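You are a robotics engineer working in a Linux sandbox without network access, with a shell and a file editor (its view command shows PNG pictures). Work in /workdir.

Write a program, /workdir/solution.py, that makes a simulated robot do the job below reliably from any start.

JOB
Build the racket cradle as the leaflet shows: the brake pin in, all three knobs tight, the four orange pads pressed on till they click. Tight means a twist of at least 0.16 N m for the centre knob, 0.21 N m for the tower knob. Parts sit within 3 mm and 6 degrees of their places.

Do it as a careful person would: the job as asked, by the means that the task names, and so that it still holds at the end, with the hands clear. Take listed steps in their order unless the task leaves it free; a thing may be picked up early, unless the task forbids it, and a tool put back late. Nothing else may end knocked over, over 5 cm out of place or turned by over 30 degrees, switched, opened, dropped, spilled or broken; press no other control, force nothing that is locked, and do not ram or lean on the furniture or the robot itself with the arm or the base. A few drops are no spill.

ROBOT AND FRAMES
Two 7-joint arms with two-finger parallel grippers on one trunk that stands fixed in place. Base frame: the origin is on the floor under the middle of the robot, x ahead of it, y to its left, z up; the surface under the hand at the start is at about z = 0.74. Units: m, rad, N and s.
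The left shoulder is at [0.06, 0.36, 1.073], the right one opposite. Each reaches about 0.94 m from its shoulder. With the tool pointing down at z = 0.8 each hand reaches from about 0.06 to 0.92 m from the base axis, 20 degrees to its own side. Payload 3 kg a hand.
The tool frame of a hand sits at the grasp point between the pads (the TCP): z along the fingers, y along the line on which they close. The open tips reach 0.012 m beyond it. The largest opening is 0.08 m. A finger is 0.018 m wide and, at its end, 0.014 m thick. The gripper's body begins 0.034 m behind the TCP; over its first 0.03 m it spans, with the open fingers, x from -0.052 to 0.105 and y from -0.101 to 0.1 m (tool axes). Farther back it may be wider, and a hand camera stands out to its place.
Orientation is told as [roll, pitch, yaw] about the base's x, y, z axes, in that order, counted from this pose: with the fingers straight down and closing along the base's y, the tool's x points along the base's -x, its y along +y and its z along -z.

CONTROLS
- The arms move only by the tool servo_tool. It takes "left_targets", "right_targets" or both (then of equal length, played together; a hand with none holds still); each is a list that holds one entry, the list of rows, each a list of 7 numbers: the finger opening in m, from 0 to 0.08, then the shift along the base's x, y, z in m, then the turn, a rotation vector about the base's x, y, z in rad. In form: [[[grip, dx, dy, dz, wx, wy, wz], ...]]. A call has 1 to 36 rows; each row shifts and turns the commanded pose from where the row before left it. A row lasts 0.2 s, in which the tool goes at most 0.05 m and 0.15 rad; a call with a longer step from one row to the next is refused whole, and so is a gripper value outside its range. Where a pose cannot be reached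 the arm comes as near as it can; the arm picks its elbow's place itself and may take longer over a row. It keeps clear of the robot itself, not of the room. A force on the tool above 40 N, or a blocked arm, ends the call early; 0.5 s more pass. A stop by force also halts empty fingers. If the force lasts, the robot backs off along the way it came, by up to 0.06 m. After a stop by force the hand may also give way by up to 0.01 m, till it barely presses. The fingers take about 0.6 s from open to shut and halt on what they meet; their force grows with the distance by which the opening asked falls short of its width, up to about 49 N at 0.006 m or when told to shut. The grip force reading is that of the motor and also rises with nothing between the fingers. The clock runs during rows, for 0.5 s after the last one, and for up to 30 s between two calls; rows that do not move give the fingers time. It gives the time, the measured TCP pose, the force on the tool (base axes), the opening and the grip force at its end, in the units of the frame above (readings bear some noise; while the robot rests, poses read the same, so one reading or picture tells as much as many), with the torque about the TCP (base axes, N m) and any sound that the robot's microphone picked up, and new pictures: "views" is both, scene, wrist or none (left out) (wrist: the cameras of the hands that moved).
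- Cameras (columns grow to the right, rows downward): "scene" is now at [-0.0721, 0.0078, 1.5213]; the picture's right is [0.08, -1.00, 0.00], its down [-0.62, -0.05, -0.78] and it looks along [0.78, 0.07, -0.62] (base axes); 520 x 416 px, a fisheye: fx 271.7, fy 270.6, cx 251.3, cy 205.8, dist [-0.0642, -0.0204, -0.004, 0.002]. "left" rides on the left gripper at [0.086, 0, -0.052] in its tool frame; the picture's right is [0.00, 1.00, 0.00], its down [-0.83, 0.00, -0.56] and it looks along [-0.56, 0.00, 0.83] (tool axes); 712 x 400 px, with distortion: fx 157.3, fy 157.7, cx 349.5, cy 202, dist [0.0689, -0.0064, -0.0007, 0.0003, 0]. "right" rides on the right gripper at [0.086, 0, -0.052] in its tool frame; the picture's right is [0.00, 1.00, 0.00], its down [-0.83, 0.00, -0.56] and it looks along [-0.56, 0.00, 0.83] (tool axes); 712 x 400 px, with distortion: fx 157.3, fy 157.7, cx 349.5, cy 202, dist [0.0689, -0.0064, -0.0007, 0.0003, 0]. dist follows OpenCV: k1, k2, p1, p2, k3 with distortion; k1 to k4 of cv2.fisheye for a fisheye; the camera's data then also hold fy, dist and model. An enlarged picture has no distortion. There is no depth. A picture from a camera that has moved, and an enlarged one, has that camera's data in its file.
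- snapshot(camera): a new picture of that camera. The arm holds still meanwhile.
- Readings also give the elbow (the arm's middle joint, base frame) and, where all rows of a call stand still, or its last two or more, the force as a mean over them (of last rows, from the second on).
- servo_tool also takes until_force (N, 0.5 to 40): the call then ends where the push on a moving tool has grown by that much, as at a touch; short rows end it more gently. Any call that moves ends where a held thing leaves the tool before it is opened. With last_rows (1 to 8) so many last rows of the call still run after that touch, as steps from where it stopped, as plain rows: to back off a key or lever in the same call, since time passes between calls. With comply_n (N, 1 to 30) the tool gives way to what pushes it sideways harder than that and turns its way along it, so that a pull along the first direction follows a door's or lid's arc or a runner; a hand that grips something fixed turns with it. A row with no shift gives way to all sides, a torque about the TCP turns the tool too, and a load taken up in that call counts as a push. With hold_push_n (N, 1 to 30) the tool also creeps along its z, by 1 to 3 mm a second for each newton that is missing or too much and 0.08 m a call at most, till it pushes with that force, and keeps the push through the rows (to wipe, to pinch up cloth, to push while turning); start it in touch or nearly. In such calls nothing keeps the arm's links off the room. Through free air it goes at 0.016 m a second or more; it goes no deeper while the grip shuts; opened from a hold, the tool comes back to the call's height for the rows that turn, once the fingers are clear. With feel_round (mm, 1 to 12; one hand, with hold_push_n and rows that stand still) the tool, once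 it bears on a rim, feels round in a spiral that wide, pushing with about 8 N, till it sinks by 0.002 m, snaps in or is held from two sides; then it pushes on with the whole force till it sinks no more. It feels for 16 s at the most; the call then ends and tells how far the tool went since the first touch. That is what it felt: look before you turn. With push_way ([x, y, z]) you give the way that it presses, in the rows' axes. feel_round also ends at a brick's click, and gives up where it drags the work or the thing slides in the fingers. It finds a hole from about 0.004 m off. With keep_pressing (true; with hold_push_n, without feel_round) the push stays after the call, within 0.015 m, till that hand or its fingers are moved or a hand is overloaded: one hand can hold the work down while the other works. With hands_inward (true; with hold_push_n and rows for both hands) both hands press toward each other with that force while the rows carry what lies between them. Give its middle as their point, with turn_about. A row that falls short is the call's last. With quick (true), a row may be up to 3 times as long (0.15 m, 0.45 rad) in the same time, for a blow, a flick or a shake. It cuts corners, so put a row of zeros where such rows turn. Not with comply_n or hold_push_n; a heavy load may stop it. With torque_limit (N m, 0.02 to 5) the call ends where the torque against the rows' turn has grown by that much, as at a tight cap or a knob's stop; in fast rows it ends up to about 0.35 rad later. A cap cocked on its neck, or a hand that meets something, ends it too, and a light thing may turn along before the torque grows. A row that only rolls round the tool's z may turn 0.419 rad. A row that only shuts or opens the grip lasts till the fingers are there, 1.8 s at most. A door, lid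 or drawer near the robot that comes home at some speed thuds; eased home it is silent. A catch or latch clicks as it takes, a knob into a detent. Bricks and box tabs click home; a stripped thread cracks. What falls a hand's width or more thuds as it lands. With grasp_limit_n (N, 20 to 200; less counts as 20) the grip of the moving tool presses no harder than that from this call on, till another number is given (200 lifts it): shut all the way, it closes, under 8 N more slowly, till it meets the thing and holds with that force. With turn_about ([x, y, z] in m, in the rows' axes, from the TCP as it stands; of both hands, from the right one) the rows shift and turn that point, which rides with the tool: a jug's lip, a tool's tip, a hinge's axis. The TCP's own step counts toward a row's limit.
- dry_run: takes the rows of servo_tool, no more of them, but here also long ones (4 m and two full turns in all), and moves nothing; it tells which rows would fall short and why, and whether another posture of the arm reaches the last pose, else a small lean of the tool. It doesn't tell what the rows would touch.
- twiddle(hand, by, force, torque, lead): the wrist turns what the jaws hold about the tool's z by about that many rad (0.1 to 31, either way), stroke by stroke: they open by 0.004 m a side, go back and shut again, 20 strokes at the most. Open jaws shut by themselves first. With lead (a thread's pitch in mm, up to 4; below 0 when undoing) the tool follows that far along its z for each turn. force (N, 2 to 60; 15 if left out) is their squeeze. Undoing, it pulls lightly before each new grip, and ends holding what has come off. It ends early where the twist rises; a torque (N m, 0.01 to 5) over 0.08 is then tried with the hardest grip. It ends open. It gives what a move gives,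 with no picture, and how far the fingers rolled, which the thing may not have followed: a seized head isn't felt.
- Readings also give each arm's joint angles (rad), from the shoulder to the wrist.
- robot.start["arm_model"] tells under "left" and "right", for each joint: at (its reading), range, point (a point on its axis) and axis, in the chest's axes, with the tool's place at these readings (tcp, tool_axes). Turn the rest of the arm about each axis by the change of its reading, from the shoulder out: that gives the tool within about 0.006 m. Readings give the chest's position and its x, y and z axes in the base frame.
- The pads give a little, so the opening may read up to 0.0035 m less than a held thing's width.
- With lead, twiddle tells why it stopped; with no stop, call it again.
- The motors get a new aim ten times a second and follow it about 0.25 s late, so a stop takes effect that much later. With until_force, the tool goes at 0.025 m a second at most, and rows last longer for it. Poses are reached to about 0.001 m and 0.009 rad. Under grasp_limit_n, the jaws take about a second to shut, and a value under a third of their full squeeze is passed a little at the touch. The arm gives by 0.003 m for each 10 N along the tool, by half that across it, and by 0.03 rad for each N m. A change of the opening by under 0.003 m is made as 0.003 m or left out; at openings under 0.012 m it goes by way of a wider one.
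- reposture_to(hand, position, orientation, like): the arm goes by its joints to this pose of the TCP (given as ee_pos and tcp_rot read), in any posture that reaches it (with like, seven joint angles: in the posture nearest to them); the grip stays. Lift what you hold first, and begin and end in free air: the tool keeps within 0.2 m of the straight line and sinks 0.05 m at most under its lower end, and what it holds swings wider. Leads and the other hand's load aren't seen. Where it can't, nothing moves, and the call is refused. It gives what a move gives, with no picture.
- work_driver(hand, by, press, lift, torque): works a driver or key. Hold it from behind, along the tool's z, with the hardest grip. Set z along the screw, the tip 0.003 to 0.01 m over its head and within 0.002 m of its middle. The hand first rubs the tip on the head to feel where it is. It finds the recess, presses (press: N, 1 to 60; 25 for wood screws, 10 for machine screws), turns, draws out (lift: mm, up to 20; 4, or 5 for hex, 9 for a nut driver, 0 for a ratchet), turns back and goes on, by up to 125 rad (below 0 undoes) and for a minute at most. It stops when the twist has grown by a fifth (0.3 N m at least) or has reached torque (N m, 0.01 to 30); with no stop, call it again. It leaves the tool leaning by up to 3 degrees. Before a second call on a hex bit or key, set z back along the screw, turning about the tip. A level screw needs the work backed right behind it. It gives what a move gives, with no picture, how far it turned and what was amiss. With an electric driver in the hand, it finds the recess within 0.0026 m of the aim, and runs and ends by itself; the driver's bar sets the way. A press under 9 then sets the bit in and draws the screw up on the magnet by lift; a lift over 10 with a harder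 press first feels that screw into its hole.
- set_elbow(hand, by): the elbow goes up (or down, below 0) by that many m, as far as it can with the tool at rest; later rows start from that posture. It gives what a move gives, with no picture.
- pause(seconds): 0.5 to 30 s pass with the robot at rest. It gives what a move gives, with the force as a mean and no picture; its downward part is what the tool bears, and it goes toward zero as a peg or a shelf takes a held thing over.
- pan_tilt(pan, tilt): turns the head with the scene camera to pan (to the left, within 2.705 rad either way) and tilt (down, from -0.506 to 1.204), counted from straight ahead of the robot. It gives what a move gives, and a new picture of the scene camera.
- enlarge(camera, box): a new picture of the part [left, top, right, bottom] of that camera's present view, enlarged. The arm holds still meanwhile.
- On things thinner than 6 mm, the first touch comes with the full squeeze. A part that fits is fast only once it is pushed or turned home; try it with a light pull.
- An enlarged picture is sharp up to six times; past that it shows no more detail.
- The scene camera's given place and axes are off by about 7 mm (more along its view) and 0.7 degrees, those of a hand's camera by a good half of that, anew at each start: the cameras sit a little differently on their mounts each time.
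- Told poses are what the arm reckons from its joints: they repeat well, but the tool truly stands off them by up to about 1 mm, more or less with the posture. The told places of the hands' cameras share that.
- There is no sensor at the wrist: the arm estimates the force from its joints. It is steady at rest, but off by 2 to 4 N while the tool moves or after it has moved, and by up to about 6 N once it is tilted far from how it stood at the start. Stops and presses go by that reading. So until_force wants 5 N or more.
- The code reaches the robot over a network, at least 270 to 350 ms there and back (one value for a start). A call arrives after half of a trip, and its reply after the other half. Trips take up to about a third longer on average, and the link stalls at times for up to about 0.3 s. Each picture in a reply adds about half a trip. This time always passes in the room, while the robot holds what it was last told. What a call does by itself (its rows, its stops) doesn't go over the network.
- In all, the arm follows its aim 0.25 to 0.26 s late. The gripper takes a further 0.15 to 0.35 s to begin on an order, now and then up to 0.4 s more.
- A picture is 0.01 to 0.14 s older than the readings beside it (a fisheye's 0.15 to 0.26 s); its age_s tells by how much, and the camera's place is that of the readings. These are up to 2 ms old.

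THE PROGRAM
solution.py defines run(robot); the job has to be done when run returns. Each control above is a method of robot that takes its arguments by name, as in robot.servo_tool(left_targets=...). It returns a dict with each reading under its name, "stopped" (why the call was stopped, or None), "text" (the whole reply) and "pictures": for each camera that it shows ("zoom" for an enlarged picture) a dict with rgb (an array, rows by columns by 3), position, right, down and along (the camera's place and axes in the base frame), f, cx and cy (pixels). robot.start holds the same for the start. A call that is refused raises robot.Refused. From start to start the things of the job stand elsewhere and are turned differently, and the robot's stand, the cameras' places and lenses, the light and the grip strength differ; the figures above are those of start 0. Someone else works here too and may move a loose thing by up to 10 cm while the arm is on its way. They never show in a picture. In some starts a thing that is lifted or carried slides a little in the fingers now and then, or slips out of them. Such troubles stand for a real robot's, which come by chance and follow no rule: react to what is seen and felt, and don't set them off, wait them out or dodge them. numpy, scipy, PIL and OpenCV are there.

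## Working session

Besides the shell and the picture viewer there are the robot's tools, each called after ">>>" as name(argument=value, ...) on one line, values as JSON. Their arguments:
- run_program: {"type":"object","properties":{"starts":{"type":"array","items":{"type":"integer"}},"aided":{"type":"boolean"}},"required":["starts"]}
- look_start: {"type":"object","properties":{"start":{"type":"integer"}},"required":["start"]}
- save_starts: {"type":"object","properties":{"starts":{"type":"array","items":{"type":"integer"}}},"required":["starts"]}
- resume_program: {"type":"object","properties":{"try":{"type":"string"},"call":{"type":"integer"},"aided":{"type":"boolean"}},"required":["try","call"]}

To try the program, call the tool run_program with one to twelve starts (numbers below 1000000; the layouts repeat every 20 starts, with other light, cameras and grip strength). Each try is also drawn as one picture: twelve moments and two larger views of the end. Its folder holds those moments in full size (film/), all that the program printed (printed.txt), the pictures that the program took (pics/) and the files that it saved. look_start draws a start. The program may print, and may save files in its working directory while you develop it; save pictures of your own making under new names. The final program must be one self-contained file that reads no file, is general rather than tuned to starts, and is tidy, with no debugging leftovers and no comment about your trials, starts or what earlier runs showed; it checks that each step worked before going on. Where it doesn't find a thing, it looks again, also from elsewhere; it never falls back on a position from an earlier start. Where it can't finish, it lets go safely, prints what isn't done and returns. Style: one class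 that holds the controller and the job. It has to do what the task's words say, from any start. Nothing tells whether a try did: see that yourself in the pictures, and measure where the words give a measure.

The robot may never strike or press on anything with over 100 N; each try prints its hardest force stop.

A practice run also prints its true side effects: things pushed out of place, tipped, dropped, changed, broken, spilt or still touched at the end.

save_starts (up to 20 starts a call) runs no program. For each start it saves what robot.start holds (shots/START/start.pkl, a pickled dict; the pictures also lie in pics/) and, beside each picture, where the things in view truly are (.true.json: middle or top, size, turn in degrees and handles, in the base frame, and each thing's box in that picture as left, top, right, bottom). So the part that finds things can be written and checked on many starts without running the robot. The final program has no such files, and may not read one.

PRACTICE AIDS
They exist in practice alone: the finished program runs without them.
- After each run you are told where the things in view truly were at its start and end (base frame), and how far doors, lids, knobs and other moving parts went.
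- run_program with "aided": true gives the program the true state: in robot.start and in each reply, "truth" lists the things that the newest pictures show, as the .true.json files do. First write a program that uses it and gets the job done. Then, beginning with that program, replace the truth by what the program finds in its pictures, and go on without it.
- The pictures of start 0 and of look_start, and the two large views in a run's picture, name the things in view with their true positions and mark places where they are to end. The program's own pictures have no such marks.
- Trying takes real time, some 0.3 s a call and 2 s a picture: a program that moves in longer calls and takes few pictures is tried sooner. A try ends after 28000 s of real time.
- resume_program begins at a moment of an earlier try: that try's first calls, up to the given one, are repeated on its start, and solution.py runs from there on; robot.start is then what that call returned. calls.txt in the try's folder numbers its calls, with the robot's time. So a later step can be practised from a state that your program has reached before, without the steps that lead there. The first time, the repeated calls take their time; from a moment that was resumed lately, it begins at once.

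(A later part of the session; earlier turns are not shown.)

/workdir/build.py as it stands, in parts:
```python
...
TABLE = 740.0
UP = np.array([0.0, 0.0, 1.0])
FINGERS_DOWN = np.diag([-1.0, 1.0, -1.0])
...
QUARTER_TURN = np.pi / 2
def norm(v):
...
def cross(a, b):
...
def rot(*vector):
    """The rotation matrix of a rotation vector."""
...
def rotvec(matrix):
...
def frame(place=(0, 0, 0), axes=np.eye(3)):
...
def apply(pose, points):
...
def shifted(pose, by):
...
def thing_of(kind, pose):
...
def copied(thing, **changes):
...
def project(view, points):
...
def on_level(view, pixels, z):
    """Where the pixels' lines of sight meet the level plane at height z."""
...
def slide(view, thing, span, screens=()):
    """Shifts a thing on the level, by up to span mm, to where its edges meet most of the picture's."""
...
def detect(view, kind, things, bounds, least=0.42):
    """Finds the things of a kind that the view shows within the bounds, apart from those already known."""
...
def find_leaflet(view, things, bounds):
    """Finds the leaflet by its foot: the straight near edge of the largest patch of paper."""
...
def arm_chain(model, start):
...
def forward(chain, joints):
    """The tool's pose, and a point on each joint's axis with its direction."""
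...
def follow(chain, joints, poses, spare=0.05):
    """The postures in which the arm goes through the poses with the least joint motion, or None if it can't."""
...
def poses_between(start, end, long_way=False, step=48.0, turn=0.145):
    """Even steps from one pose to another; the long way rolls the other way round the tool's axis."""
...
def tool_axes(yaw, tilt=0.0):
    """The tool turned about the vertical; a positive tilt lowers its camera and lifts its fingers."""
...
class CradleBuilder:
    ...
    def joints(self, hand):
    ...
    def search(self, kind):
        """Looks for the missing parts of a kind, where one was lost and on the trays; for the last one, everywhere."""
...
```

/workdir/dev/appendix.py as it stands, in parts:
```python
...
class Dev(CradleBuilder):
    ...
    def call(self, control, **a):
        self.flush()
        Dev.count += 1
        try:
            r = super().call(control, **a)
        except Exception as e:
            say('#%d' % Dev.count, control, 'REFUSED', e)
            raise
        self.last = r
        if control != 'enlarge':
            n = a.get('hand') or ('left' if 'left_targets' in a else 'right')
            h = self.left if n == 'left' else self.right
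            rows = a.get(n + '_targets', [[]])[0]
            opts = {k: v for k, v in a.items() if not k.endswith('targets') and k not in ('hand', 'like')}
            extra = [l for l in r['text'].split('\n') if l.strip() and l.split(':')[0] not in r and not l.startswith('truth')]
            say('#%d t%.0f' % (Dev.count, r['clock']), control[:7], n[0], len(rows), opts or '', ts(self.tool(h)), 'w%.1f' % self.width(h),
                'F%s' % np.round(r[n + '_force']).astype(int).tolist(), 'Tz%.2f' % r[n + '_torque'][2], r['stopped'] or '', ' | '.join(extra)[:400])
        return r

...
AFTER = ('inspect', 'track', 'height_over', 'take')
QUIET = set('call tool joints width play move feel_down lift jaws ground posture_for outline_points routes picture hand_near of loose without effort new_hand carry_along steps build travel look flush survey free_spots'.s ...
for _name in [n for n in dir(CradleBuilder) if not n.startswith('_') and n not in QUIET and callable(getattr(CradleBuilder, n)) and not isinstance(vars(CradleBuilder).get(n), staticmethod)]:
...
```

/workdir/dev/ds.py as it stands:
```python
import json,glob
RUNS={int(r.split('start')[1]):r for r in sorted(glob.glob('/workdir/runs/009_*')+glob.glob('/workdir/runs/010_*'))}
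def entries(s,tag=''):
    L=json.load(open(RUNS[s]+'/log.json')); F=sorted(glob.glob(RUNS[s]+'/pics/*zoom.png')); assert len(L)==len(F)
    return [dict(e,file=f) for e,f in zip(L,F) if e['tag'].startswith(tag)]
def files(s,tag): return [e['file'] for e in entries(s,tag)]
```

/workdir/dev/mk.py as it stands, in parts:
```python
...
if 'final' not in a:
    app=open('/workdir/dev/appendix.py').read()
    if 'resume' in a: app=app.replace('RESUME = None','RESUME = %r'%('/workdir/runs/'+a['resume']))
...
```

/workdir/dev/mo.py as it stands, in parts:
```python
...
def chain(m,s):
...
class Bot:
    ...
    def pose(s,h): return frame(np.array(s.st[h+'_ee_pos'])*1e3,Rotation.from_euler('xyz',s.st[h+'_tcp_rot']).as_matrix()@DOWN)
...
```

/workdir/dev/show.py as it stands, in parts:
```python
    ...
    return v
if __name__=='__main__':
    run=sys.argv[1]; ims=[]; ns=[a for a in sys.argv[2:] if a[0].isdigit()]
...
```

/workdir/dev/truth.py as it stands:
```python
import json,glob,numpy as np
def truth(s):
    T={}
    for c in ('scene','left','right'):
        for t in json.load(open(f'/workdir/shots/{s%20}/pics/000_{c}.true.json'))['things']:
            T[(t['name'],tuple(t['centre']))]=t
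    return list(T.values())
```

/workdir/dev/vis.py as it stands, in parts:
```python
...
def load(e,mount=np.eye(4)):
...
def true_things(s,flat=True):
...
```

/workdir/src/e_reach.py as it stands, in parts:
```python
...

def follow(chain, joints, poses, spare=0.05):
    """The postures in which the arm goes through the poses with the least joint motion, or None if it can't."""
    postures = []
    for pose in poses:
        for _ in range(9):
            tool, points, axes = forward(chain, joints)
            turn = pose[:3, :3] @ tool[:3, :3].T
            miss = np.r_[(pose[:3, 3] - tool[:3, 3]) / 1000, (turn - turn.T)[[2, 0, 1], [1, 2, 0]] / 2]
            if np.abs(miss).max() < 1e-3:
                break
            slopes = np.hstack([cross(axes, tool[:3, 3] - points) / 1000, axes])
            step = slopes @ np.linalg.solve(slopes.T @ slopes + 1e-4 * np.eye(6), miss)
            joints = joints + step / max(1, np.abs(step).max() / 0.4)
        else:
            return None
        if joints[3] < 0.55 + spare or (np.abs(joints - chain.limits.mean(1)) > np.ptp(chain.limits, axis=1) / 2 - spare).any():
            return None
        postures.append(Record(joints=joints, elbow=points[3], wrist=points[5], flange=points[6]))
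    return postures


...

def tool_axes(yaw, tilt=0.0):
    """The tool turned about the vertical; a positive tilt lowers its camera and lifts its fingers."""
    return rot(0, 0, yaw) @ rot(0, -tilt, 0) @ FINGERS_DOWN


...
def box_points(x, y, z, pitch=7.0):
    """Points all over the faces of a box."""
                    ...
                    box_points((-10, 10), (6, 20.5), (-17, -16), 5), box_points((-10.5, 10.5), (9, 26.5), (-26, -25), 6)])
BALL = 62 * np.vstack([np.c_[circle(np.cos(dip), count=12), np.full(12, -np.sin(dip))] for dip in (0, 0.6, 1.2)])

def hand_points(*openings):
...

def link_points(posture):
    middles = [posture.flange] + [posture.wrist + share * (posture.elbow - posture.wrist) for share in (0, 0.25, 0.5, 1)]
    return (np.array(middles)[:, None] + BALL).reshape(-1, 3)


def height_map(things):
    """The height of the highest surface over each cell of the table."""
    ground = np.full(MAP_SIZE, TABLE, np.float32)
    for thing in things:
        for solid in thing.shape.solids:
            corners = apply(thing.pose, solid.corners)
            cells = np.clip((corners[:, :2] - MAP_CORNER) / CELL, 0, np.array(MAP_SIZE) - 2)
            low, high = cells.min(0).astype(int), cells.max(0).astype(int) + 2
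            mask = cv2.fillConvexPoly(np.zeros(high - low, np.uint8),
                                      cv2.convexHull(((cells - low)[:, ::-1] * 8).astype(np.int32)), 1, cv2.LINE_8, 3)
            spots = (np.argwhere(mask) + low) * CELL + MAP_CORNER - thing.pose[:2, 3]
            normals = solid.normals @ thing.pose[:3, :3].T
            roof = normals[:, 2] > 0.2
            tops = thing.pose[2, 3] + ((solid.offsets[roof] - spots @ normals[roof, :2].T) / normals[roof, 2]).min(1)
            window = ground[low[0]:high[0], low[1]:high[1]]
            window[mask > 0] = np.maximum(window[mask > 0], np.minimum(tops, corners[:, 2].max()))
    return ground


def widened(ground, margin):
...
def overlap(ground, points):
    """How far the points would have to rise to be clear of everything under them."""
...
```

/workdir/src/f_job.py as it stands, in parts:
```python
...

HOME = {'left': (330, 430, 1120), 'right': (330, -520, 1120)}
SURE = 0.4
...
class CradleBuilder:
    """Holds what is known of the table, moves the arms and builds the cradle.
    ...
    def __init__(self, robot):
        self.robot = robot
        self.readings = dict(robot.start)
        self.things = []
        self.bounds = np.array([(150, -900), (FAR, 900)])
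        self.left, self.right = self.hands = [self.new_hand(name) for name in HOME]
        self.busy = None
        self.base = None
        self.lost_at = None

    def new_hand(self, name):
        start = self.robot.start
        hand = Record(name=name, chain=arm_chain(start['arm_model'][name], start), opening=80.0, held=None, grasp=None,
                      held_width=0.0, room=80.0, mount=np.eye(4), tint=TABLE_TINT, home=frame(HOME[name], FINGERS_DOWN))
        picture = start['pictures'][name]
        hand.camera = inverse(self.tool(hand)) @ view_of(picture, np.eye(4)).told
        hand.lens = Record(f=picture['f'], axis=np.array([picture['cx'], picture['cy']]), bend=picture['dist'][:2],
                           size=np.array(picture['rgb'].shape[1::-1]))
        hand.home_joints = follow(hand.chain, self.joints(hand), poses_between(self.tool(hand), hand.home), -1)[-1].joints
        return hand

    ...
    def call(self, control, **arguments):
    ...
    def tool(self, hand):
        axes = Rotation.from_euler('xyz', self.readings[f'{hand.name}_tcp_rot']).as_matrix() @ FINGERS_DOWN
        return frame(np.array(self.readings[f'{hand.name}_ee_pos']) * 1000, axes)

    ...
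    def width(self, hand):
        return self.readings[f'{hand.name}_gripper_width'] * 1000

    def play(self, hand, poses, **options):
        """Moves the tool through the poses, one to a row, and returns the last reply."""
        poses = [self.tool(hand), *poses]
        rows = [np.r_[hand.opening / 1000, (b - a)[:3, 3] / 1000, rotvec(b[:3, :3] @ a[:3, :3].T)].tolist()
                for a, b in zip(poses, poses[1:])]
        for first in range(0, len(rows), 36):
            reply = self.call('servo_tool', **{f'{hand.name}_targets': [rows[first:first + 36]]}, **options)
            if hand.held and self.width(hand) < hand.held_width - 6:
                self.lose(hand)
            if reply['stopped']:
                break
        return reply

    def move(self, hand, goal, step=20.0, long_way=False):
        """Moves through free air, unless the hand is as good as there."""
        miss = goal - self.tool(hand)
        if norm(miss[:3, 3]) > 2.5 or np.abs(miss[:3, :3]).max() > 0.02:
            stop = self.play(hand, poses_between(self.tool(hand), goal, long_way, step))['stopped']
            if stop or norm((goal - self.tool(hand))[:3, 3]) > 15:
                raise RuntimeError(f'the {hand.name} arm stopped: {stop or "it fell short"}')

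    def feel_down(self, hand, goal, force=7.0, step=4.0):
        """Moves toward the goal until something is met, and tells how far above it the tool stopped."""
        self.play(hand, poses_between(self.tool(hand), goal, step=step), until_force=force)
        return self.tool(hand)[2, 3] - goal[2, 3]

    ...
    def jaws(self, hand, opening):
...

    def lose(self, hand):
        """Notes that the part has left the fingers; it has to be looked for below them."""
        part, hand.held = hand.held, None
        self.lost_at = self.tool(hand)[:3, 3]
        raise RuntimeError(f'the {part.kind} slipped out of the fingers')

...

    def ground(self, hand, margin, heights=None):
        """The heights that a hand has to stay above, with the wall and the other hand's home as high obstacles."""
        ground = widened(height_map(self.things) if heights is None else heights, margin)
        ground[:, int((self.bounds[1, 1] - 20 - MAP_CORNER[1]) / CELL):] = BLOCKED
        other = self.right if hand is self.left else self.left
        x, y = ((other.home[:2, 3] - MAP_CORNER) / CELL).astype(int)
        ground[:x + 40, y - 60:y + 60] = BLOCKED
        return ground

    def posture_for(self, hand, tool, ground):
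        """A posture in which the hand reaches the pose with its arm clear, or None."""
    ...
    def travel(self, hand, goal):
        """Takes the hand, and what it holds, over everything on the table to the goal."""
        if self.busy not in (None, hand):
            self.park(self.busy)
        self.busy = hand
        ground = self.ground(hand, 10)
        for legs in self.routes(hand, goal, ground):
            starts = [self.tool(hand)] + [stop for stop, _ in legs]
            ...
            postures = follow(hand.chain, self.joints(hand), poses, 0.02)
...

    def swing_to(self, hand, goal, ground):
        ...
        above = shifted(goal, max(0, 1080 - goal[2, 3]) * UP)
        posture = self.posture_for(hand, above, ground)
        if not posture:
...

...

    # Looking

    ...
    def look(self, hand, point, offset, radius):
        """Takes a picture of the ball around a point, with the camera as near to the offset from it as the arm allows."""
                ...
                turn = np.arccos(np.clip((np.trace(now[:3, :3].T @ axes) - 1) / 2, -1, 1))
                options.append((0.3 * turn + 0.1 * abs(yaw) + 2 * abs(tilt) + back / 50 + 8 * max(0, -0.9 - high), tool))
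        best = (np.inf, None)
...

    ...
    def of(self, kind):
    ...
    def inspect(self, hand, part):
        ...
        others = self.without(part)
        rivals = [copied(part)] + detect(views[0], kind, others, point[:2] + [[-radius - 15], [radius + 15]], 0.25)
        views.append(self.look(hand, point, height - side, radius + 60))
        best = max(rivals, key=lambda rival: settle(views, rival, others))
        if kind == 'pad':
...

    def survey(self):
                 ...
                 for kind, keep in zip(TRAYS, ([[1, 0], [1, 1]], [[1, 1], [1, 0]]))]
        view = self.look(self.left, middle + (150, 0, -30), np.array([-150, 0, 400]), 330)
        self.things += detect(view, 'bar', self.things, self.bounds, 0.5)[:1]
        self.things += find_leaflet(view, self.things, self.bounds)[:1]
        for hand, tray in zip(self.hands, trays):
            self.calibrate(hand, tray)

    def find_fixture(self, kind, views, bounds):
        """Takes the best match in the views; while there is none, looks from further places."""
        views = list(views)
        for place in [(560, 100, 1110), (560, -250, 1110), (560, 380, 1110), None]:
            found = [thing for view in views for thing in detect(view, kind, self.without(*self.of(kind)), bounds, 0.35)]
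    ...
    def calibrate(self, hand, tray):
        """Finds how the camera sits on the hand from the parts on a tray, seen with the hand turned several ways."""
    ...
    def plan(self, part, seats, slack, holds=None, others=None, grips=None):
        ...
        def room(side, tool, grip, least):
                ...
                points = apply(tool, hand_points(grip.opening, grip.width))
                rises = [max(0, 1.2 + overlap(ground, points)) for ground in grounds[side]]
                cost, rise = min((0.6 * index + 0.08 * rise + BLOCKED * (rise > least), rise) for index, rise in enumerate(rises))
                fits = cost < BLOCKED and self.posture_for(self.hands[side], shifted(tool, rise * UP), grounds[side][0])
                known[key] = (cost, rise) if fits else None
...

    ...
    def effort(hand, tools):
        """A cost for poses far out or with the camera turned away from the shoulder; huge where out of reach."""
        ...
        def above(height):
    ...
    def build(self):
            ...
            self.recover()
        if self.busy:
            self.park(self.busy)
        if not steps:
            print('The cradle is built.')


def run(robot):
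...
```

View /tmp/a.png

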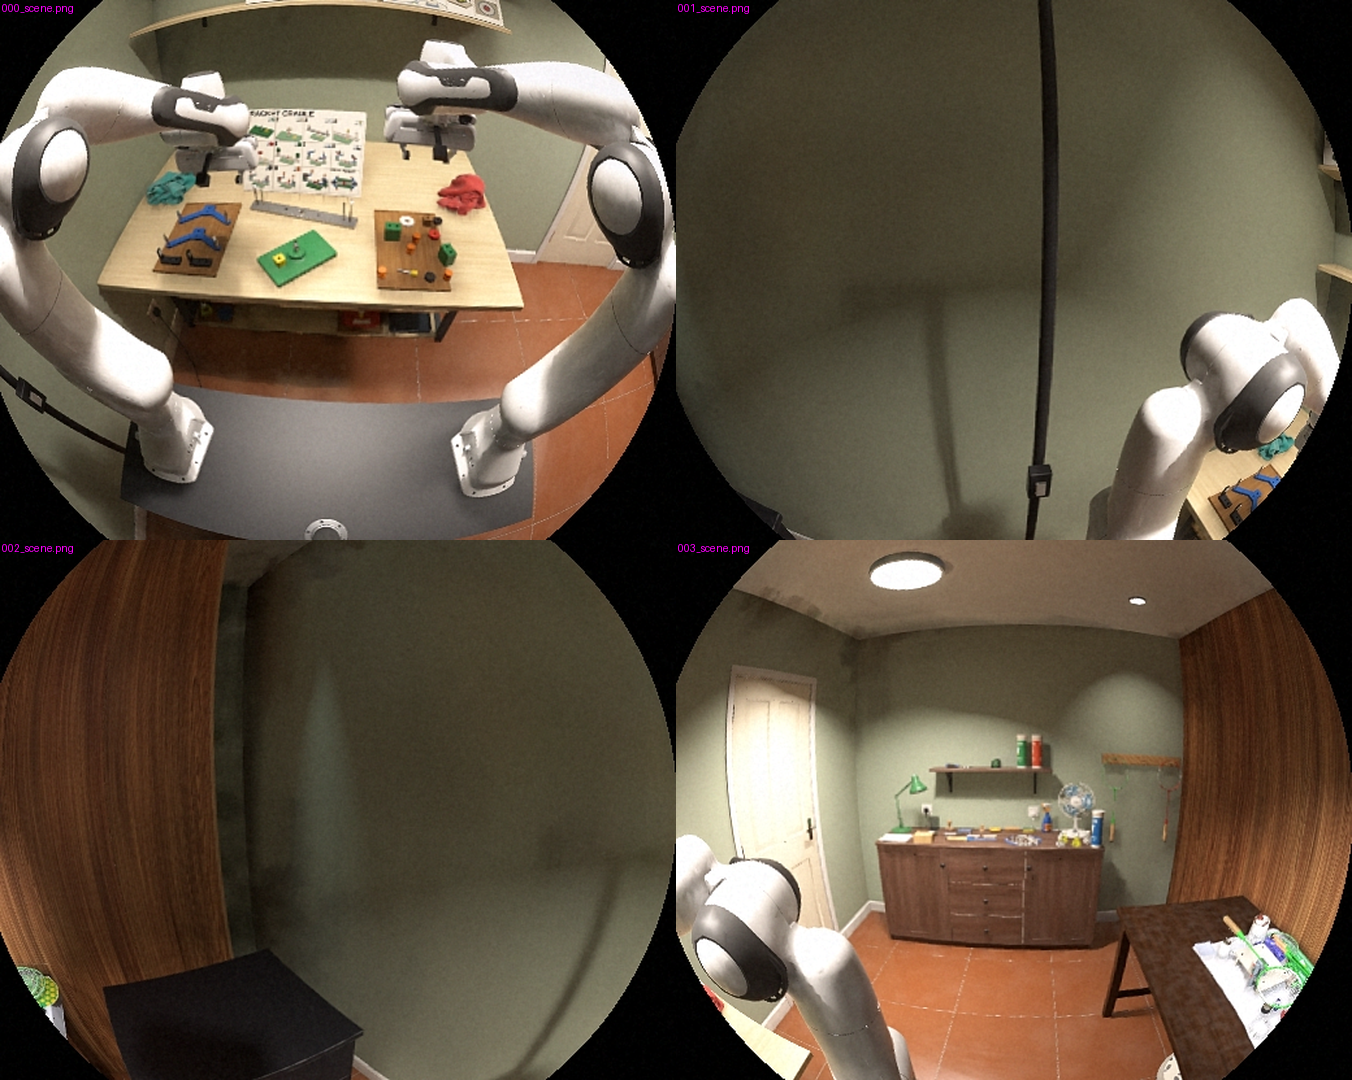

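```bash
cd /workdir
cat > dev/t11.py <<'EOF'
exec(open('/workdir/dev/vis.py').read())
import pickle,re
st=pickle.load(open('/workdir/shots/0/start.pkl','rb')); ch=arm_chain(st['arm_model']['left'],st)
def canon(chain, pose):
    d = pose[:3, 3] - chain.points[1]
    q = np.array([-np.arctan2(d[1], d[0]), 0.2, 0, 2.0, 0, 1.0, 0.0])
    yaw = np.arctan2(-pose[0, 1], pose[1, 1])
    q[6] = (q[0] + yaw + np.pi+.785) % (2 * np.pi) - np.pi-.785
    for _ in range(30):
        tool, points, axes = forward(chain, q)
        miss = np.r_[(pose[:3, 3] - tool[:3, 3]) / 1000, rotvec(pose[:3, :3] @ tool[:3, :3].T)]
        J = np.hstack([cross(axes, tool[:3, 3] - points) / 1000, axes]); J[2] = 0
        step = J @ np.linalg.solve(J.T @ J + 1e-4 * np.eye(6), miss)
        q = q + step / max(1, np.abs(step).max() / 0.4)
    return q
for s in (0,1):
    st_=pickle.load(open(f'/workdir/shots/{s}/start.pkl','rb')); q=np.array(st_['left_joint angles']); T=forward(ch,q)[0]
    for l in open(f'/workdir/runs/012_start{s}/log.txt'):
        m=re.search(r'servo_t l (\d+).*\(([-\d.]+) ([-\d.]+) ([-\d.]+) \| yaw ([-\d.]+) slant ([-\d.]+)',l)
        if m:
            n,x,y,z,yaw,sl=map(float,m.groups()); G=frame((x,y,z),tool_axes(np.radians(yaw),np.radians(sl) if sl>5 else 0))
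            P=follow(ch,q,poses_between(T,G,False,20,.05),-1); q=P[-1].joints; T=G
            if s==0 or 'stopped' in l or abs(q[2])>.8: print(s,l.split()[0],G[:3,3].round(),round(yaw),q.round(2),P[-1].elbow.round())
            if 'stopped' in l: break
rng=np.random.default_rng(0); R=[]
def rp(): return frame((rng.uniform(330,780),rng.uniform(-50,520),rng.uniform(820,1000)),tool_axes(rng.uniform(-2.5,1.5),rng.choice([0,0,0.3,-.3])))
home=frame((330,430,1120),FINGERS_DOWN)
for i in range(400):
    a,b=rp(),(rp() if i%2 else home)
    q=canon(ch,a)
    if not follow(ch,q,[a]): continue
    P=follow(ch,q,poses_between(a,b,False,40,.15))
    if P: R.append((i%2,max(p.elbow[1] for p in P),abs(P[-1].joints[2]),forward(ch,canon(ch,b))[1][3][1]))
R=np.array(R)
for k in (0,1): print(k,(R[:,0]==k).sum(),np.percentile(R[R[:,0]==k,1:],(50,75,90,97,100),axis=0).round(2).T)
EOF
python dev/t11.py
```

```text
0 #4 [ 400.  200. 1110.] 0 [ 0.19 -0.58  0.22  2.52  0.13  1.2   0.32] [ -48.  362. 1381.]
0 #6 [ 522.  152. 1098.] 0 [ 0.14 -0.15  0.27  2.16  0.04  1.12  0.39] [  89.  333. 1397.]
0 #8 [ 491.  418. 1084.] 0 [-0.07 -0.35 -0.06  2.41 -0.02  1.08 -0.11] [  28.  363. 1398.]
0 #10 [415. 420. 901.] -98 [ 0.16 -0.24 -0.37  2.85 -0.17  0.53 -1.75] [  64.  389. 1398.]
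0 #12 [450. 374. 899.] 0 [ 0.04 -0.14 -0.08  2.75 -0.02  0.52 -0.02] [  98.  365. 1397.]
0 #14 [560. 465. 900.] 0 [-0.05  0.16 -0.16  2.36  0.04  0.62 -0.24] [ 191.  379. 1371.]
0 #16 [474. 420. 900.] 97 [ 0.05 -0.06 -0.2   2.66 -0.02  0.54  1.57] [ 121.  373. 1394.]
0 #18 [405. 419. 900.] 109 [-0.01 -0.26 -0.18  2.88 -0.09  0.52  1.79] [  57.  375. 1399.]
0 #20 [ 334.  430. 1110.] 5 [ 0.28 -0.99 -0.41  2.71 -0.35  1.39  0.2 ] [-146.  453. 1309.]
1 #59 [ 798.  162. 1001.] 75 [ 0.78  0.98 -0.83  1.03  0.37  1.34  1.45] [ 312.  198. 1204.]
1 #61 [750. 211. 999.] 75 [ 0.95  0.77 -0.92  1.47  0.32  1.14  1.38] [ 262.  189. 1264.]
1 #63 [ 821.  191. 1000.] 90 [ 0.51  1.2  -0.8   0.49  0.43  1.64  1.72] [ 365.  259. 1134.]Traceback (most recent call last):
  File "/workdir/dev/t11.py", line 22, in <module>
    P=follow(ch,q,poses_between(T,G,False,20,.05),-1); q=P[-1].joints; T=G
                                                         ~^^^^
TypeError: 'NoneType' object is not subscriptable
```

```bash
cd /workdir && sed -i 's/^for s in (0,1):/for s in ():/' dev/t11.py && python dev/t11.py
```

```text
0 192 [[3.9543e+02 4.1561e+02 4.4532e+02 4.8379e+02 5.4299e+02]
 [1.9000e-01 2.8000e-01 3.8000e-01 4.7000e-01 6.0000e-01]
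 [3.0924e+02 3.0924e+02 3.0924e+02 3.0924e+02 3.0924e+02]]
1 174 [[3.5698e+02 3.7696e+02 3.8934e+02 4.1417e+02 4.7698e+02]
 [2.0000e-01 3.1000e-01 4.4000e-01 5.6000e-01 8.2000e-01]
 [3.2754e+02 3.5964e+02 3.8800e+02 4.0501e+02 4.1887e+02]]
```

```bash
cd /workdir && python - <<'EOF'
def swap(start,end,new):
    global s
    i=s.index(start); j=s.index(end,i+1); s=s[:i]+new+s[j:]
p='/workdir/src/e_reach.py'; s=open(p).read()
swap('def follow(','def tool_axes(','''def posture_of(chain, joints):
    tool, points, axes = forward(chain, joints)
    return Record(joints=joints, tool=tool, points=points, axes=axes)


def solve(chain, joints, pose, spare, free=np.ones(7)):
    """The posture that reaches a pose with the least motion of the free joints, or None if it is near a limit."""
    for _ in range(12):
        posture = posture_of(chain, joints)
        turn = pose[:3, :3] @ posture.tool[:3, :3].T
        miss = np.r_[(pose - posture.tool)[:3, 3] / 1000, (turn - turn.T)[[2, 0, 1], [1, 2, 0]] / 2]
        if np.abs(miss).max() < 1e-3:
            room = np.ptp(chain.limits, axis=1) / 2 - np.abs(joints - chain.limits.mean(1))
            return posture if min(room.min(), joints[3] - 0.55) > spare else None
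        slopes = np.hstack([cross(posture.axes, posture.tool[:3, 3] - posture.points) / 1000, posture.axes]) * free[:, None]
        step = slopes @ np.linalg.solve(slopes.T @ slopes + 1e-4 * np.eye(6), miss)
        joints = joints + step / max(1, np.abs(step).max() / 0.5)
    return None


def elbow_up(chain, pose, spare=0.12):
    """The posture that reaches a pose with the elbow straight above the line from shoulder to wrist, or None."""
    way = pose[:3, 3] - 207 * pose[:3, 2] - chain.points[1]
    bearing, middle = np.arctan2(way[1], way[0]), chain.limits[6].mean()
    roll = (np.arctan2(-pose[0, 1], pose[1, 1]) - bearing) * np.sign(chain.axes[6, 2])
    roll = (roll - middle + np.pi) % (2 * np.pi) - np.pi + middle
    guess = np.array([bearing * np.sign(chain.axes[0, 2]), 0.2, 0, 2, 0, 1, roll])
    return solve(chain, guess, pose, spare, np.arange(7) != 2)


def follow(chain, joints, poses):
    """The postures in which the arm goes through the poses by itself, or None if it can't."""
    postures = []
    for pose in poses:
        postures.append(solve(chain, postures[-1].joints if postures else joints, pose, 0.02))
        if not postures[-1]:
            return None
    return postures


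def poses_between(start, end, step=48.0, turn=0.145):
    shift, spin = (end - start)[:3, 3], rotvec(end[:3, :3] @ start[:3, :3].T)
    count = max(1, int(np.ceil(max(norm(shift) / step, norm(spin) / turn))))
    return [frame(start[:3, 3] + share * shift, rot(*share * spin) @ start[:3, :3])
            for share in np.arange(1, count + 1) / count]


def raised(pose, level):
    return shifted(pose, max(0, level - pose[2, 3]) * UP)


''')
swap('def link_points(','def height_map(','''def link_points(posture):
    """Points on the underside and the flanks of the forearm, from the wrist to the elbow."""
    elbow, wrist, flange = posture.points[[3, 5, 6]]
    middles = [flange] + [wrist + share * (elbow - wrist) for share in (0, 0.25, 0.5, 0.75, 1)]
    return (np.array(middles)[:, None] + BALL).reshape(-1, 3)


''')
open(p,'w').write(s)

p='/workdir/src/f_job.py'; s=open(p).read()
s=s.replace("HOME = {'left': (330, 430, 1120), 'right': (330, -520, 1120)}","HOMES = {'left': frame((330, 445, 1120), tool_axes(-QUARTER_TURN)), 'right': frame((300, -580, 1120), FINGERS_DOWN)}")
s=s.replace("for name in HOME]","for name in HOMES]").replace("home=frame(HOME[name], FINGERS_DOWN))","home=HOMES[name])")
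swap("        hand.home_joints =","        return hand","")
swap('    def move(','    def feel_down(','''    def move(self, hand, goal, step=20.0):
        """Moves straight through free air, unless the hand is as good as there."""
        miss = goal - self.tool(hand)
        if norm(miss[:3, 3]) > 2.5 or np.abs(miss[:3, :3]).max() > 0.02:
            self.arrive(hand, goal, self.play(hand, poses_between(self.tool(hand), goal, step)))

    def swing_to(self, hand, goal, joints):
        """Goes to the goal by the joints, and ends with the elbow up."""
        angles = Rotation.from_matrix(goal[:3, :3] @ FINGERS_DOWN).as_euler('xyz')
        try:
            reply = self.call('reposture_to', hand=hand.name, position=(goal[:3, 3] / 1000).tolist(),
                              orientation=angles.tolist(), like=joints.tolist())
        except self.robot.Refused as refusal:
            raise RuntimeError(f'the {hand.name} arm cannot change its posture: {refusal}') from None
        self.check_hold(hand)
        self.arrive(hand, goal, reply)

    def arrive(self, hand, goal, reply):
        if reply['stopped'] or norm((goal - self.tool(hand))[:3, 3]) > 15:
            raise RuntimeError(f'the {hand.name} arm stopped: {reply["stopped"] or "it fell short"}')

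''')
s=s.replace('''            if hand.held and self.width(hand) < hand.held_width - 6:
                self.lose(hand)
''','''            self.check_hold(hand)
''')
swap('    def lose(','    # Ways','''    def check_hold(self, hand):
        """If the part has left the fingers, notes where it has to be looked for."""
        if hand.held and self.width(hand) < hand.held_width - 6:
            part, hand.held = hand.held, None
            self.lost_at = self.tool(hand)[:3, 3]
            raise RuntimeError(f'the {part.kind} slipped out of the fingers')

''')
swap('    def ground(','    # Looking','''    def ground(self, margin, heights=None):
        """The heights that a hand has to stay above."""
        return widened(height_map(self.things) if heights is None else heights, margin)

    def has_room(self, hand, posture, ground):
        """Tells whether the arm keeps off the table's things, the left wall, both shoulders and the other hand's home."""
        links = link_points(posture)
        x, y, z = np.vstack([links, apply(posture.tool, HAND_CORNERS)]).T
        wall = y > np.where(x < 200, 485, self.bounds[1, 1] - 20)
        shoulders = (np.hypot(x - 60, np.abs(y) - 360) < 105) & (z < 1150)
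        other = (z > 1085) & (x < 450) & (y < -450 if hand is self.left else y > 365)
        return not (wall | shoulders | other).any() and overlap(ground, links) < 10

    def reaches(self, hand, tool, ground):
        posture = elbow_up(hand.chain, tool)
        return bool(posture) and self.has_room(hand, posture, ground)

    def outline_points(self, hand):
        if hand.held:
            return np.vstack([hand_points(self.width(hand)), apply(hand.grasp, hand.held.shape.skin)])
        return hand_points(self.width(hand), hand.opening)

    def legs(self, hand, stops, ground):
        """The postures from stop to stop, or None.

        The first and the last leg are straight; those between go by the joints where the elbow would drift outward.
        """
        legs, joints = [], self.joints(hand)
        for index, (start, stop) in enumerate(zip([self.tool(hand), *stops], stops)):
            postures = follow(hand.chain, joints, poses_between(start, stop, 50, 0.25))
            clear = postures and (index == 0 or all(self.has_room(hand, posture, ground) for posture in postures))
            by_joints = 0 < index < len(stops) - 1 and not (clear and abs(postures[-1].joints[2]) < 0.35)
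            if by_joints:
                end = elbow_up(hand.chain, stop, 0.08)
                count = end and int(np.abs(end.joints - joints).max() / 0.04) + 2
                postures = end and [posture_of(hand.chain, between) for between in np.linspace(joints, end.joints, count)]
                clear = end and all(self.has_room(hand, posture, ground) for posture in postures[count // 4::3])
            if not clear:
                return None
            joints = postures[-1].joints
            legs.append(Record(stop=stop, postures=postures, by_joints=by_joints))
        return legs

    def route(self, hand, goal):
        """The lowest way to the goal: up, then across and round in some order, then down."""
        a, b, points, ground = self.tool(hand), goal, self.outline_points(hand), self.ground(10)
        middle = (a[:3, 3] + b[:3, 3]) / 4 + np.r_[hand.chain.points[1, :2] + (450, 0), min(a[2, 3], b[2, 3])] / 2
        ways = [[a, b], [a, frame(b[:3, 3], a[:3, :3]), b], [a, frame(a[:3, 3], b[:3, :3]), b],
                [a, frame(middle, a[:3, :3]), frame(middle, b[:3, :3]), b], [a, frame(middle, FINGERS_DOWN), b]]
        levels = [8 + max(pose[2, 3] + overlap(ground, apply(pose, points)) for p, q in zip([a, *way], way)
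                          for pose in poses_between(p, q, 12, 0.1)) for way in ways]
        for extra, index in itertools.product((0, 70), np.argsort(levels + 25 * np.arange(len(ways)))):
            level = levels[index] + extra
            for _ in range(4):
                legs = self.legs(hand, [raised(stop, level) for stop in ways[index]] + [goal], ground)
                if not legs:
                    break
                lack = max([overlap(ground, apply(posture.tool, points)) + 8
                            for leg in legs if leg.by_joints for posture in leg.postures], default=0)
                if lack < 1:
                    return legs
                level = max(level, min(a[2, 3], b[2, 3])) + lack + 4
        raise RuntimeError(f'the {hand.name} arm finds no way')

    def travel(self, hand, goal):
        """Takes the hand, and what it holds, over everything on the table to the goal."""
        if self.busy not in (None, hand):
            self.park(self.busy)
        self.busy = hand
        for leg in self.route(hand, goal):
            if leg.by_joints:
                self.swing_to(hand, leg.stop, leg.postures[-1].joints)
            else:
                self.move(hand, leg.stop, 25 if leg.stop is goal or hand.held else 48)
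        if not hand.held and abs(self.width(hand) - hand.opening) > 2.5:
            self.jaws(hand, hand.opening)

    def park(self, hand):
        self.busy = hand
        self.travel(hand, hand.home)
        self.busy = None

''')
import re
s=re.sub(r'self\.ground\(hand, ','self.ground(',s)
s=s.replace('self.posture_for(','self.reaches(')
s=s.replace("        grounds = [[self.ground(margin, heights) for margin in (5, 2)] for hand in self.hands]","        grounds = [self.ground(margin, heights) for margin in (5, 2)]")
s=s.replace("for ground in grounds[side]]","for ground in grounds]").replace("grounds[side][0])","grounds[0])")
s=s.replace('''                options.append((0.3 * turn + 0.1 * abs(yaw) + 2 * abs(tilt) + back / 50 + 8 * max(0, -0.9 - high), tool))''',
'''                cost = 0.3 * turn + 2 * abs(tilt) + back / 50 + 8 * max(0, -0.9 - high) + self.effort(hand, tool)
                options.append((cost, tool))''')
s=s.replace('''        rivals = [copied(part)] + detect(views[0], kind, others, point[:2] + [[-radius - 15], [radius + 15]], 0.25)
''','''        rivals = [copied(part)] + detect(views[0], kind, others, point[:2] + [[-radius - 15], [radius + 15]], 0.25)
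        slide(views[0], rivals[0], 10, others)
''')
s=s.replace('''        view = self.look(self.left, middle + (150, 0, -30), np.array([-150, 0, 400]), 330)
        self.things += detect(view, 'bar', self.things, self.bounds, 0.5)[:1]
        self.things += find_leaflet(view, self.things, self.bounds)[:1]
        for hand, tray in zip(self.hands, trays):
            self.calibrate(hand, tray)
''','''        view = self.look(self.left, middle + (150, 0, -30), np.array([-150, 0, 400]), 330)
        self.things += detect(view, 'bar', self.things, self.bounds, 0.5)[:1]
        self.things += find_leaflet(view, self.things, self.bounds)[:1]
        for hand, tray in zip(self.hands, trays):
            self.calibrate(hand, tray)
        for thing in self.of('bar') + self.of('leaflet'):
            seen = project(view, thing.pose[:3, 3])
            corrected = copied(view, pose=view.told @ self.left.mount)
            thing.pose = frame(on_level(corrected, seen, TABLE), thing.pose[:3, :3])
''')
s=s.replace('''        if self.busy:
            self.park(self.busy)
        if not steps:''','''        try:
            if self.busy:
                self.park(self.busy)
        except RuntimeError as setback:
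            print(f'The hand could not be drawn back: {setback}')
        if not steps:''')
open(p,'w').write(s)
p='/workdir/src/e_reach.py'; s=open(p).read()
s=s.replace("BALL = 62","HAND_CORNERS = np.vstack([box_points((-31, 31), (-102, 102), (-100, -36), 110), box_points((80, 108), (-14, 14), (-76, -45), 40)])\nBALL = 62")
open(p,'w').write(s)
p='/workdir/dev/appendix.py'; s=open(p).read()
s=s.replace("'Tz%.2f' % r[n + '_torque'][2],","'Tz%.2f' % r[n + '_torque'][2], 'q3 %.2f ey%.0f' % (r[n + '_joint angles'][2], r[n + '_elbow'][1] * 1000),")
s=s.replace("k not in ('hand', 'like')","k not in ('hand', 'like', 'position', 'orientation')")
s=s.replace("QUIET = set('call","QUIET = set('arrive check_hold has_room reaches legs route swing_to call")
open(p,'w').write(s)
EOF
grep -n "ground(" src/f_job.py | head -30
cat > dev/t12.py <<'EOF'
"""offline: random travels with a fake robot that follows min-norm IK"""
exec(open('/workdir/dev/vis.py').read())
import pickle
class Fake:
    class Refused(Exception): pass
    def __init__(s,n):
        s.start=pickle.load(open(f'/workdir/shots/{n}/start.pkl','rb')); s.ch={h:arm_chain(s.start['arm_model'][h],s.start) for h in('left','right')}
        s.q={h:np.array(s.start[h+'_joint angles']) for h in s.ch}; s.n=[0,0]; s.ey=[]
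    def reply(s,h):
        T,P,_=forward(s.ch[h],s.q[h]); s.ey.append(P[3][1])
        return {h+'_ee_pos':T[:3,3]/1e3,h+'_tcp_rot':Rotation.from_matrix(T[:3,:3]@FINGERS_DOWN).as_euler('xyz'),h+'_joint angles':s.q[h],'stopped':None,'text':''}
    def servo_tool(s,**a):
        h='left' if 'left_targets' in a else 'right'; T=forward(s.ch[h],s.q[h])[0]; s.n[0]+=1
        for r in a[h+'_targets'][0]:
            T=frame(T[:3,3]+np.array(r[1:4])*1e3,rot(*r[4:])@T[:3,:3]); p=solve(s.ch[h],s.q[h],T,-.01)
            if p: s.q[h]=p.joints
        return dict(s.reply(h),**{h+'_gripper_width':r[0]})
    def reposture_to(s,hand,like,**a):
        s.q[hand]=np.array(like); s.n[1]+=1; return s.reply(hand)
if __name__=='__main__':
  R=Fake(0); c=CradleBuilder(R); c.things=true_things(0)+[thing_of('leaflet',frame((765,120,740)))]; c.bounds=np.array([(287,-600),(1100,746.)])
  rng=np.random.default_rng(0); bad=0; n=0; t0=time.process_time()
  for i in range(300):
    h=c.hands[i//5%2]; y=rng.uniform(-50,520) if h is c.left else rng.uniform(-400,330)
    G=frame((rng.uniform(300,780),y,rng.uniform(850,1000)),tool_axes(rng.uniform(-3.1,3.1),rng.choice([0,0,0.3,-.3,.7])))
    if not c.reaches(h,G,c.ground(10)) or overlap(c.ground(10),apply(G,hand_points(80)))>-8: continue
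    n+=1
    try: c.travel(h,G)
    except RuntimeError as e: bad+=1; print(e,c.tool(h)[:3,3].round(),c.joints(h).round(2),G[:3,3].round(),elbow_up(h.chain,G).joints.round(2))
  print(n,bad,R.n,max(R.ey),(time.process_time()-t0)/n)
EOF
python dev/t12.py
```

```text
106:    def ground(self, margin, heights=None):
151:        a, b, points, ground = self.tool(hand), goal, self.outline_points(hand), self.ground(10)
214:        ground, points, now = self.ground(10), self.outline_points(hand), self.tool(hand)
358:        middle, ground, views = np.r_[min(centre(tray)[0], 720), centre(tray)[1], TABLE], self.ground(10), [first]
385:        grounds = [self.ground(margin, heights) for margin in (5, 2)]
463:        lead = max(55, 10 + overlap(self.ground(6), apply(grip.tool, hand_points(grip.opening))))
527:        floor = overlap(self.ground(2), apply(goal, hand_points(hand.room, hand.held_width)))
577:            blocked = overlap(self.ground(2), apply(above(0), hand_points(hand.room, hand.held_width))) + 1
578:            if blocked > short + slack + 4 or not self.reaches(hand, above(short), self.ground(2)):
599:        ground, points = self.ground(10), self.outline_points(hand)
643:            ground, roomy, outer = self.ground(2), self.ground(6), hand_points(opening)
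206 0 [131, 143] 407.18290675871685 0.07269908216990292
```

```bash
cd /workdir && python dev/mk.py
```

```text
built 1954 lines {}
```

>>> run_program(starts=[0,1], aided=true)

```text
start 0: the program ran to its end; ended at 339 s after 188 calls; force stops 0; side effects: none; picture: runs/014_start0/film.png
truly, at the start (base frame, m): cradle base middle [0.436, 0.152, 0.78], turned 160.0 degrees; thrust ring middle [0.53, -0.251, 0.752], turned -79.0 degrees; turntable bar middle [0.664, 0.099, 0.79], turned -96.0 degrees; brake pin middle [0.364, -0.248, 0.757], turned -17.0 degrees; tower block middle [0.382, -0.336, 0.773], turned 118.0 degrees; shoulder arm middle [0.57, 0.423, 0.776], turned 2.0 degrees; head support middle [0.353, 0.478, 0.775], turned 69.0 degrees; tower block middle [0.468, -0.322, 0.773], turned 57.0 degrees; shoulder arm middle [0.455, 0.419, 0.776], turned 2.0 degrees; head support middle [0.36, 0.365, 0.775], turned -88.0 degrees; centre knob middle [0.602, -0.19, 0.757], turned 90.0 degrees; tower knob middle [0.455, -0.205, 0.757], turned 90.0 degrees; shoulder pad middle [0.482, -0.12, 0.752], turned -9.0 degrees; shoulder pad middle [0.531, -0.182, 0.761], turned -109.0 degrees; tower knob middle [0.357, -0.187, 0.757], turned 65.0 degrees; shoulder pad middle [0.538, -0.33, 0.761], turned 127.0 degrees
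truly, at the end (base frame, m): cradle base middle [0.436, 0.152, 0.78], turned 160.0 degrees; thrust ring middle [0.435, 0.152, 0.784], turned -72.0 degrees; turntable bar middle [0.437, 0.152, 0.839], turned 160.0 degrees; brake pin middle [0.365, -0.076, 0.749], turned 30.0 degrees; tower block middle [0.382, -0.336, 0.773], turned 118.0 degrees; shoulder arm middle [0.57, 0.423, 0.776], turned 2.0 degrees; head support middle [0.353, 0.478, 0.775], turned 69.0 degrees; tower block middle [0.468, -0.322, 0.773], turned 57.0 degrees; shoulder arm middle [0.455, 0.419, 0.776], turned 2.0 degrees; head support middle [0.36, 0.365, 0.775], turned -88.0 degrees; centre knob middle [0.602, -0.19, 0.757], turned 90.0 degrees; tower knob middle [0.455, -0.205, 0.757], turned 90.0 degrees; shoulder pad middle [0.482, -0.12, 0.752], turned -9.0 degrees; shoulder pad middle [0.531, -0.182, 0.761], turned -109.0 degrees; tower knob middle [0.357, -0.187, 0.757], turned 65.0 degrees; shoulder pad middle [0.538, -0.33, 0.761], turned 127.0 degrees
pin: no way is found to take the pin; trying again
pin: no way is found to take the pin; trying again
pin: no way is found to take the pin; trying again
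pin: no way is found to take the pin; trying again
pin: no way is found to take the pin; trying again
pin: no way is found to take the pin; trying again
pin: no way is found to take the pin; trying again
pin: no way is found to take the pin; trying again
Stopped: the pin could not be put on. Not done: pin, centre knob, block, block, arm, arm, support, support, tower knob, tower knob, pad, pad, pad, pad.
calls 188 clock 339 cpu 25 MB 195

start 1: the program ran to its end; ended at 218 s after 120 calls; force stops 0; side effects: none; picture: runs/014_start1/film.png
truly, at the start (base frame, m): cradle base middle [0.577, 0.127, 0.78], turned 130.0 degrees; thrust ring middle [0.752, -0.205, 0.752], turned 90.0 degrees; turntable bar middle [0.775, 0.134, 0.79], turned -103.0 degrees; brake pin middle [0.537, -0.184, 0.757], turned -10.0 degrees; tower block middle [0.68, -0.149, 0.773], turned -90.0 degrees; shoulder arm middle [0.754, 0.459, 0.776], turned -1.0 degrees; head support middle [0.543, 0.518, 0.775], turned -91.0 degrees; tower block middle [0.596, -0.308, 0.773], turned -159.0 degrees; shoulder arm middle [0.639, 0.462, 0.776], turned -1.0 degrees; head support middle [0.541, 0.413, 0.775], turned -91.0 degrees; centre knob middle [0.691, -0.286, 0.757], turned 3.0 degrees; tower knob middle [0.521, -0.248, 0.757], turned -101.0 degrees; shoulder pad middle [0.528, -0.111, 0.761], turned -97.0 degrees; shoulder pad middle [0.622, -0.201, 0.761], turned -138.0 degrees; tower knob middle [0.759, -0.309, 0.757], turned 178.0 degrees; shoulder pad middle [0.529, -0.302, 0.761], turned 27.0 degrees
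truly, at the end (base frame, m): cradle base middle [0.577, 0.127, 0.78], turned 130.0 degrees; thrust ring middle [0.577, 0.128, 0.784], turned -159.0 degrees; turntable bar middle [0.578, 0.127, 0.839], turned -50.0 degrees; brake pin middle [0.534, -0.183, 0.757], turned -10.0 degrees; tower block middle [0.68, -0.149, 0.773], turned -90.0 degrees; shoulder arm middle [0.754, 0.459, 0.776], turned -1.0 degrees; head support middle [0.543, 0.518, 0.775], turned -91.0 degrees; tower block middle [0.596, -0.308, 0.773], turned -159.0 degrees; shoulder arm middle [0.639, 0.462, 0.776], turned -1.0 degrees; head support middle [0.541, 0.413, 0.775], turned -91.0 degrees; centre knob middle [0.691, -0.286, 0.757], turned 3.0 degrees; tower knob middle [0.521, -0.248, 0.757], turned -101.0 degrees; shoulder pad middle [0.528, -0.111, 0.761], turned -97.0 degrees; shoulder pad middle [0.622, -0.201, 0.761], turned -138.0 degrees; tower knob middle [0.759, -0.309, 0.757], turned 178.0 degrees; shoulder pad middle [0.529, -0.302, 0.761], turned 27.0 degrees
pin: no way is found to take the pin; trying again
pin: no way is found to take the pin; trying again
pin: no way is found to take the pin; trying again
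pin: no way is found to take the pin; trying again
pin: no way is found to take the pin; trying again
pin: no way is found to take the pin; trying again
pin: no way is found to take the pin; trying again
pin: no way is found to take the pin; trying again
Stopped: the pin could not be put on. Not done: pin, centre knob, block, block, arm, arm, support, support, tower knob, tower knob, pad, pad, pad, pad.
calls 120 clock 218 cpu 22 MB 192
```

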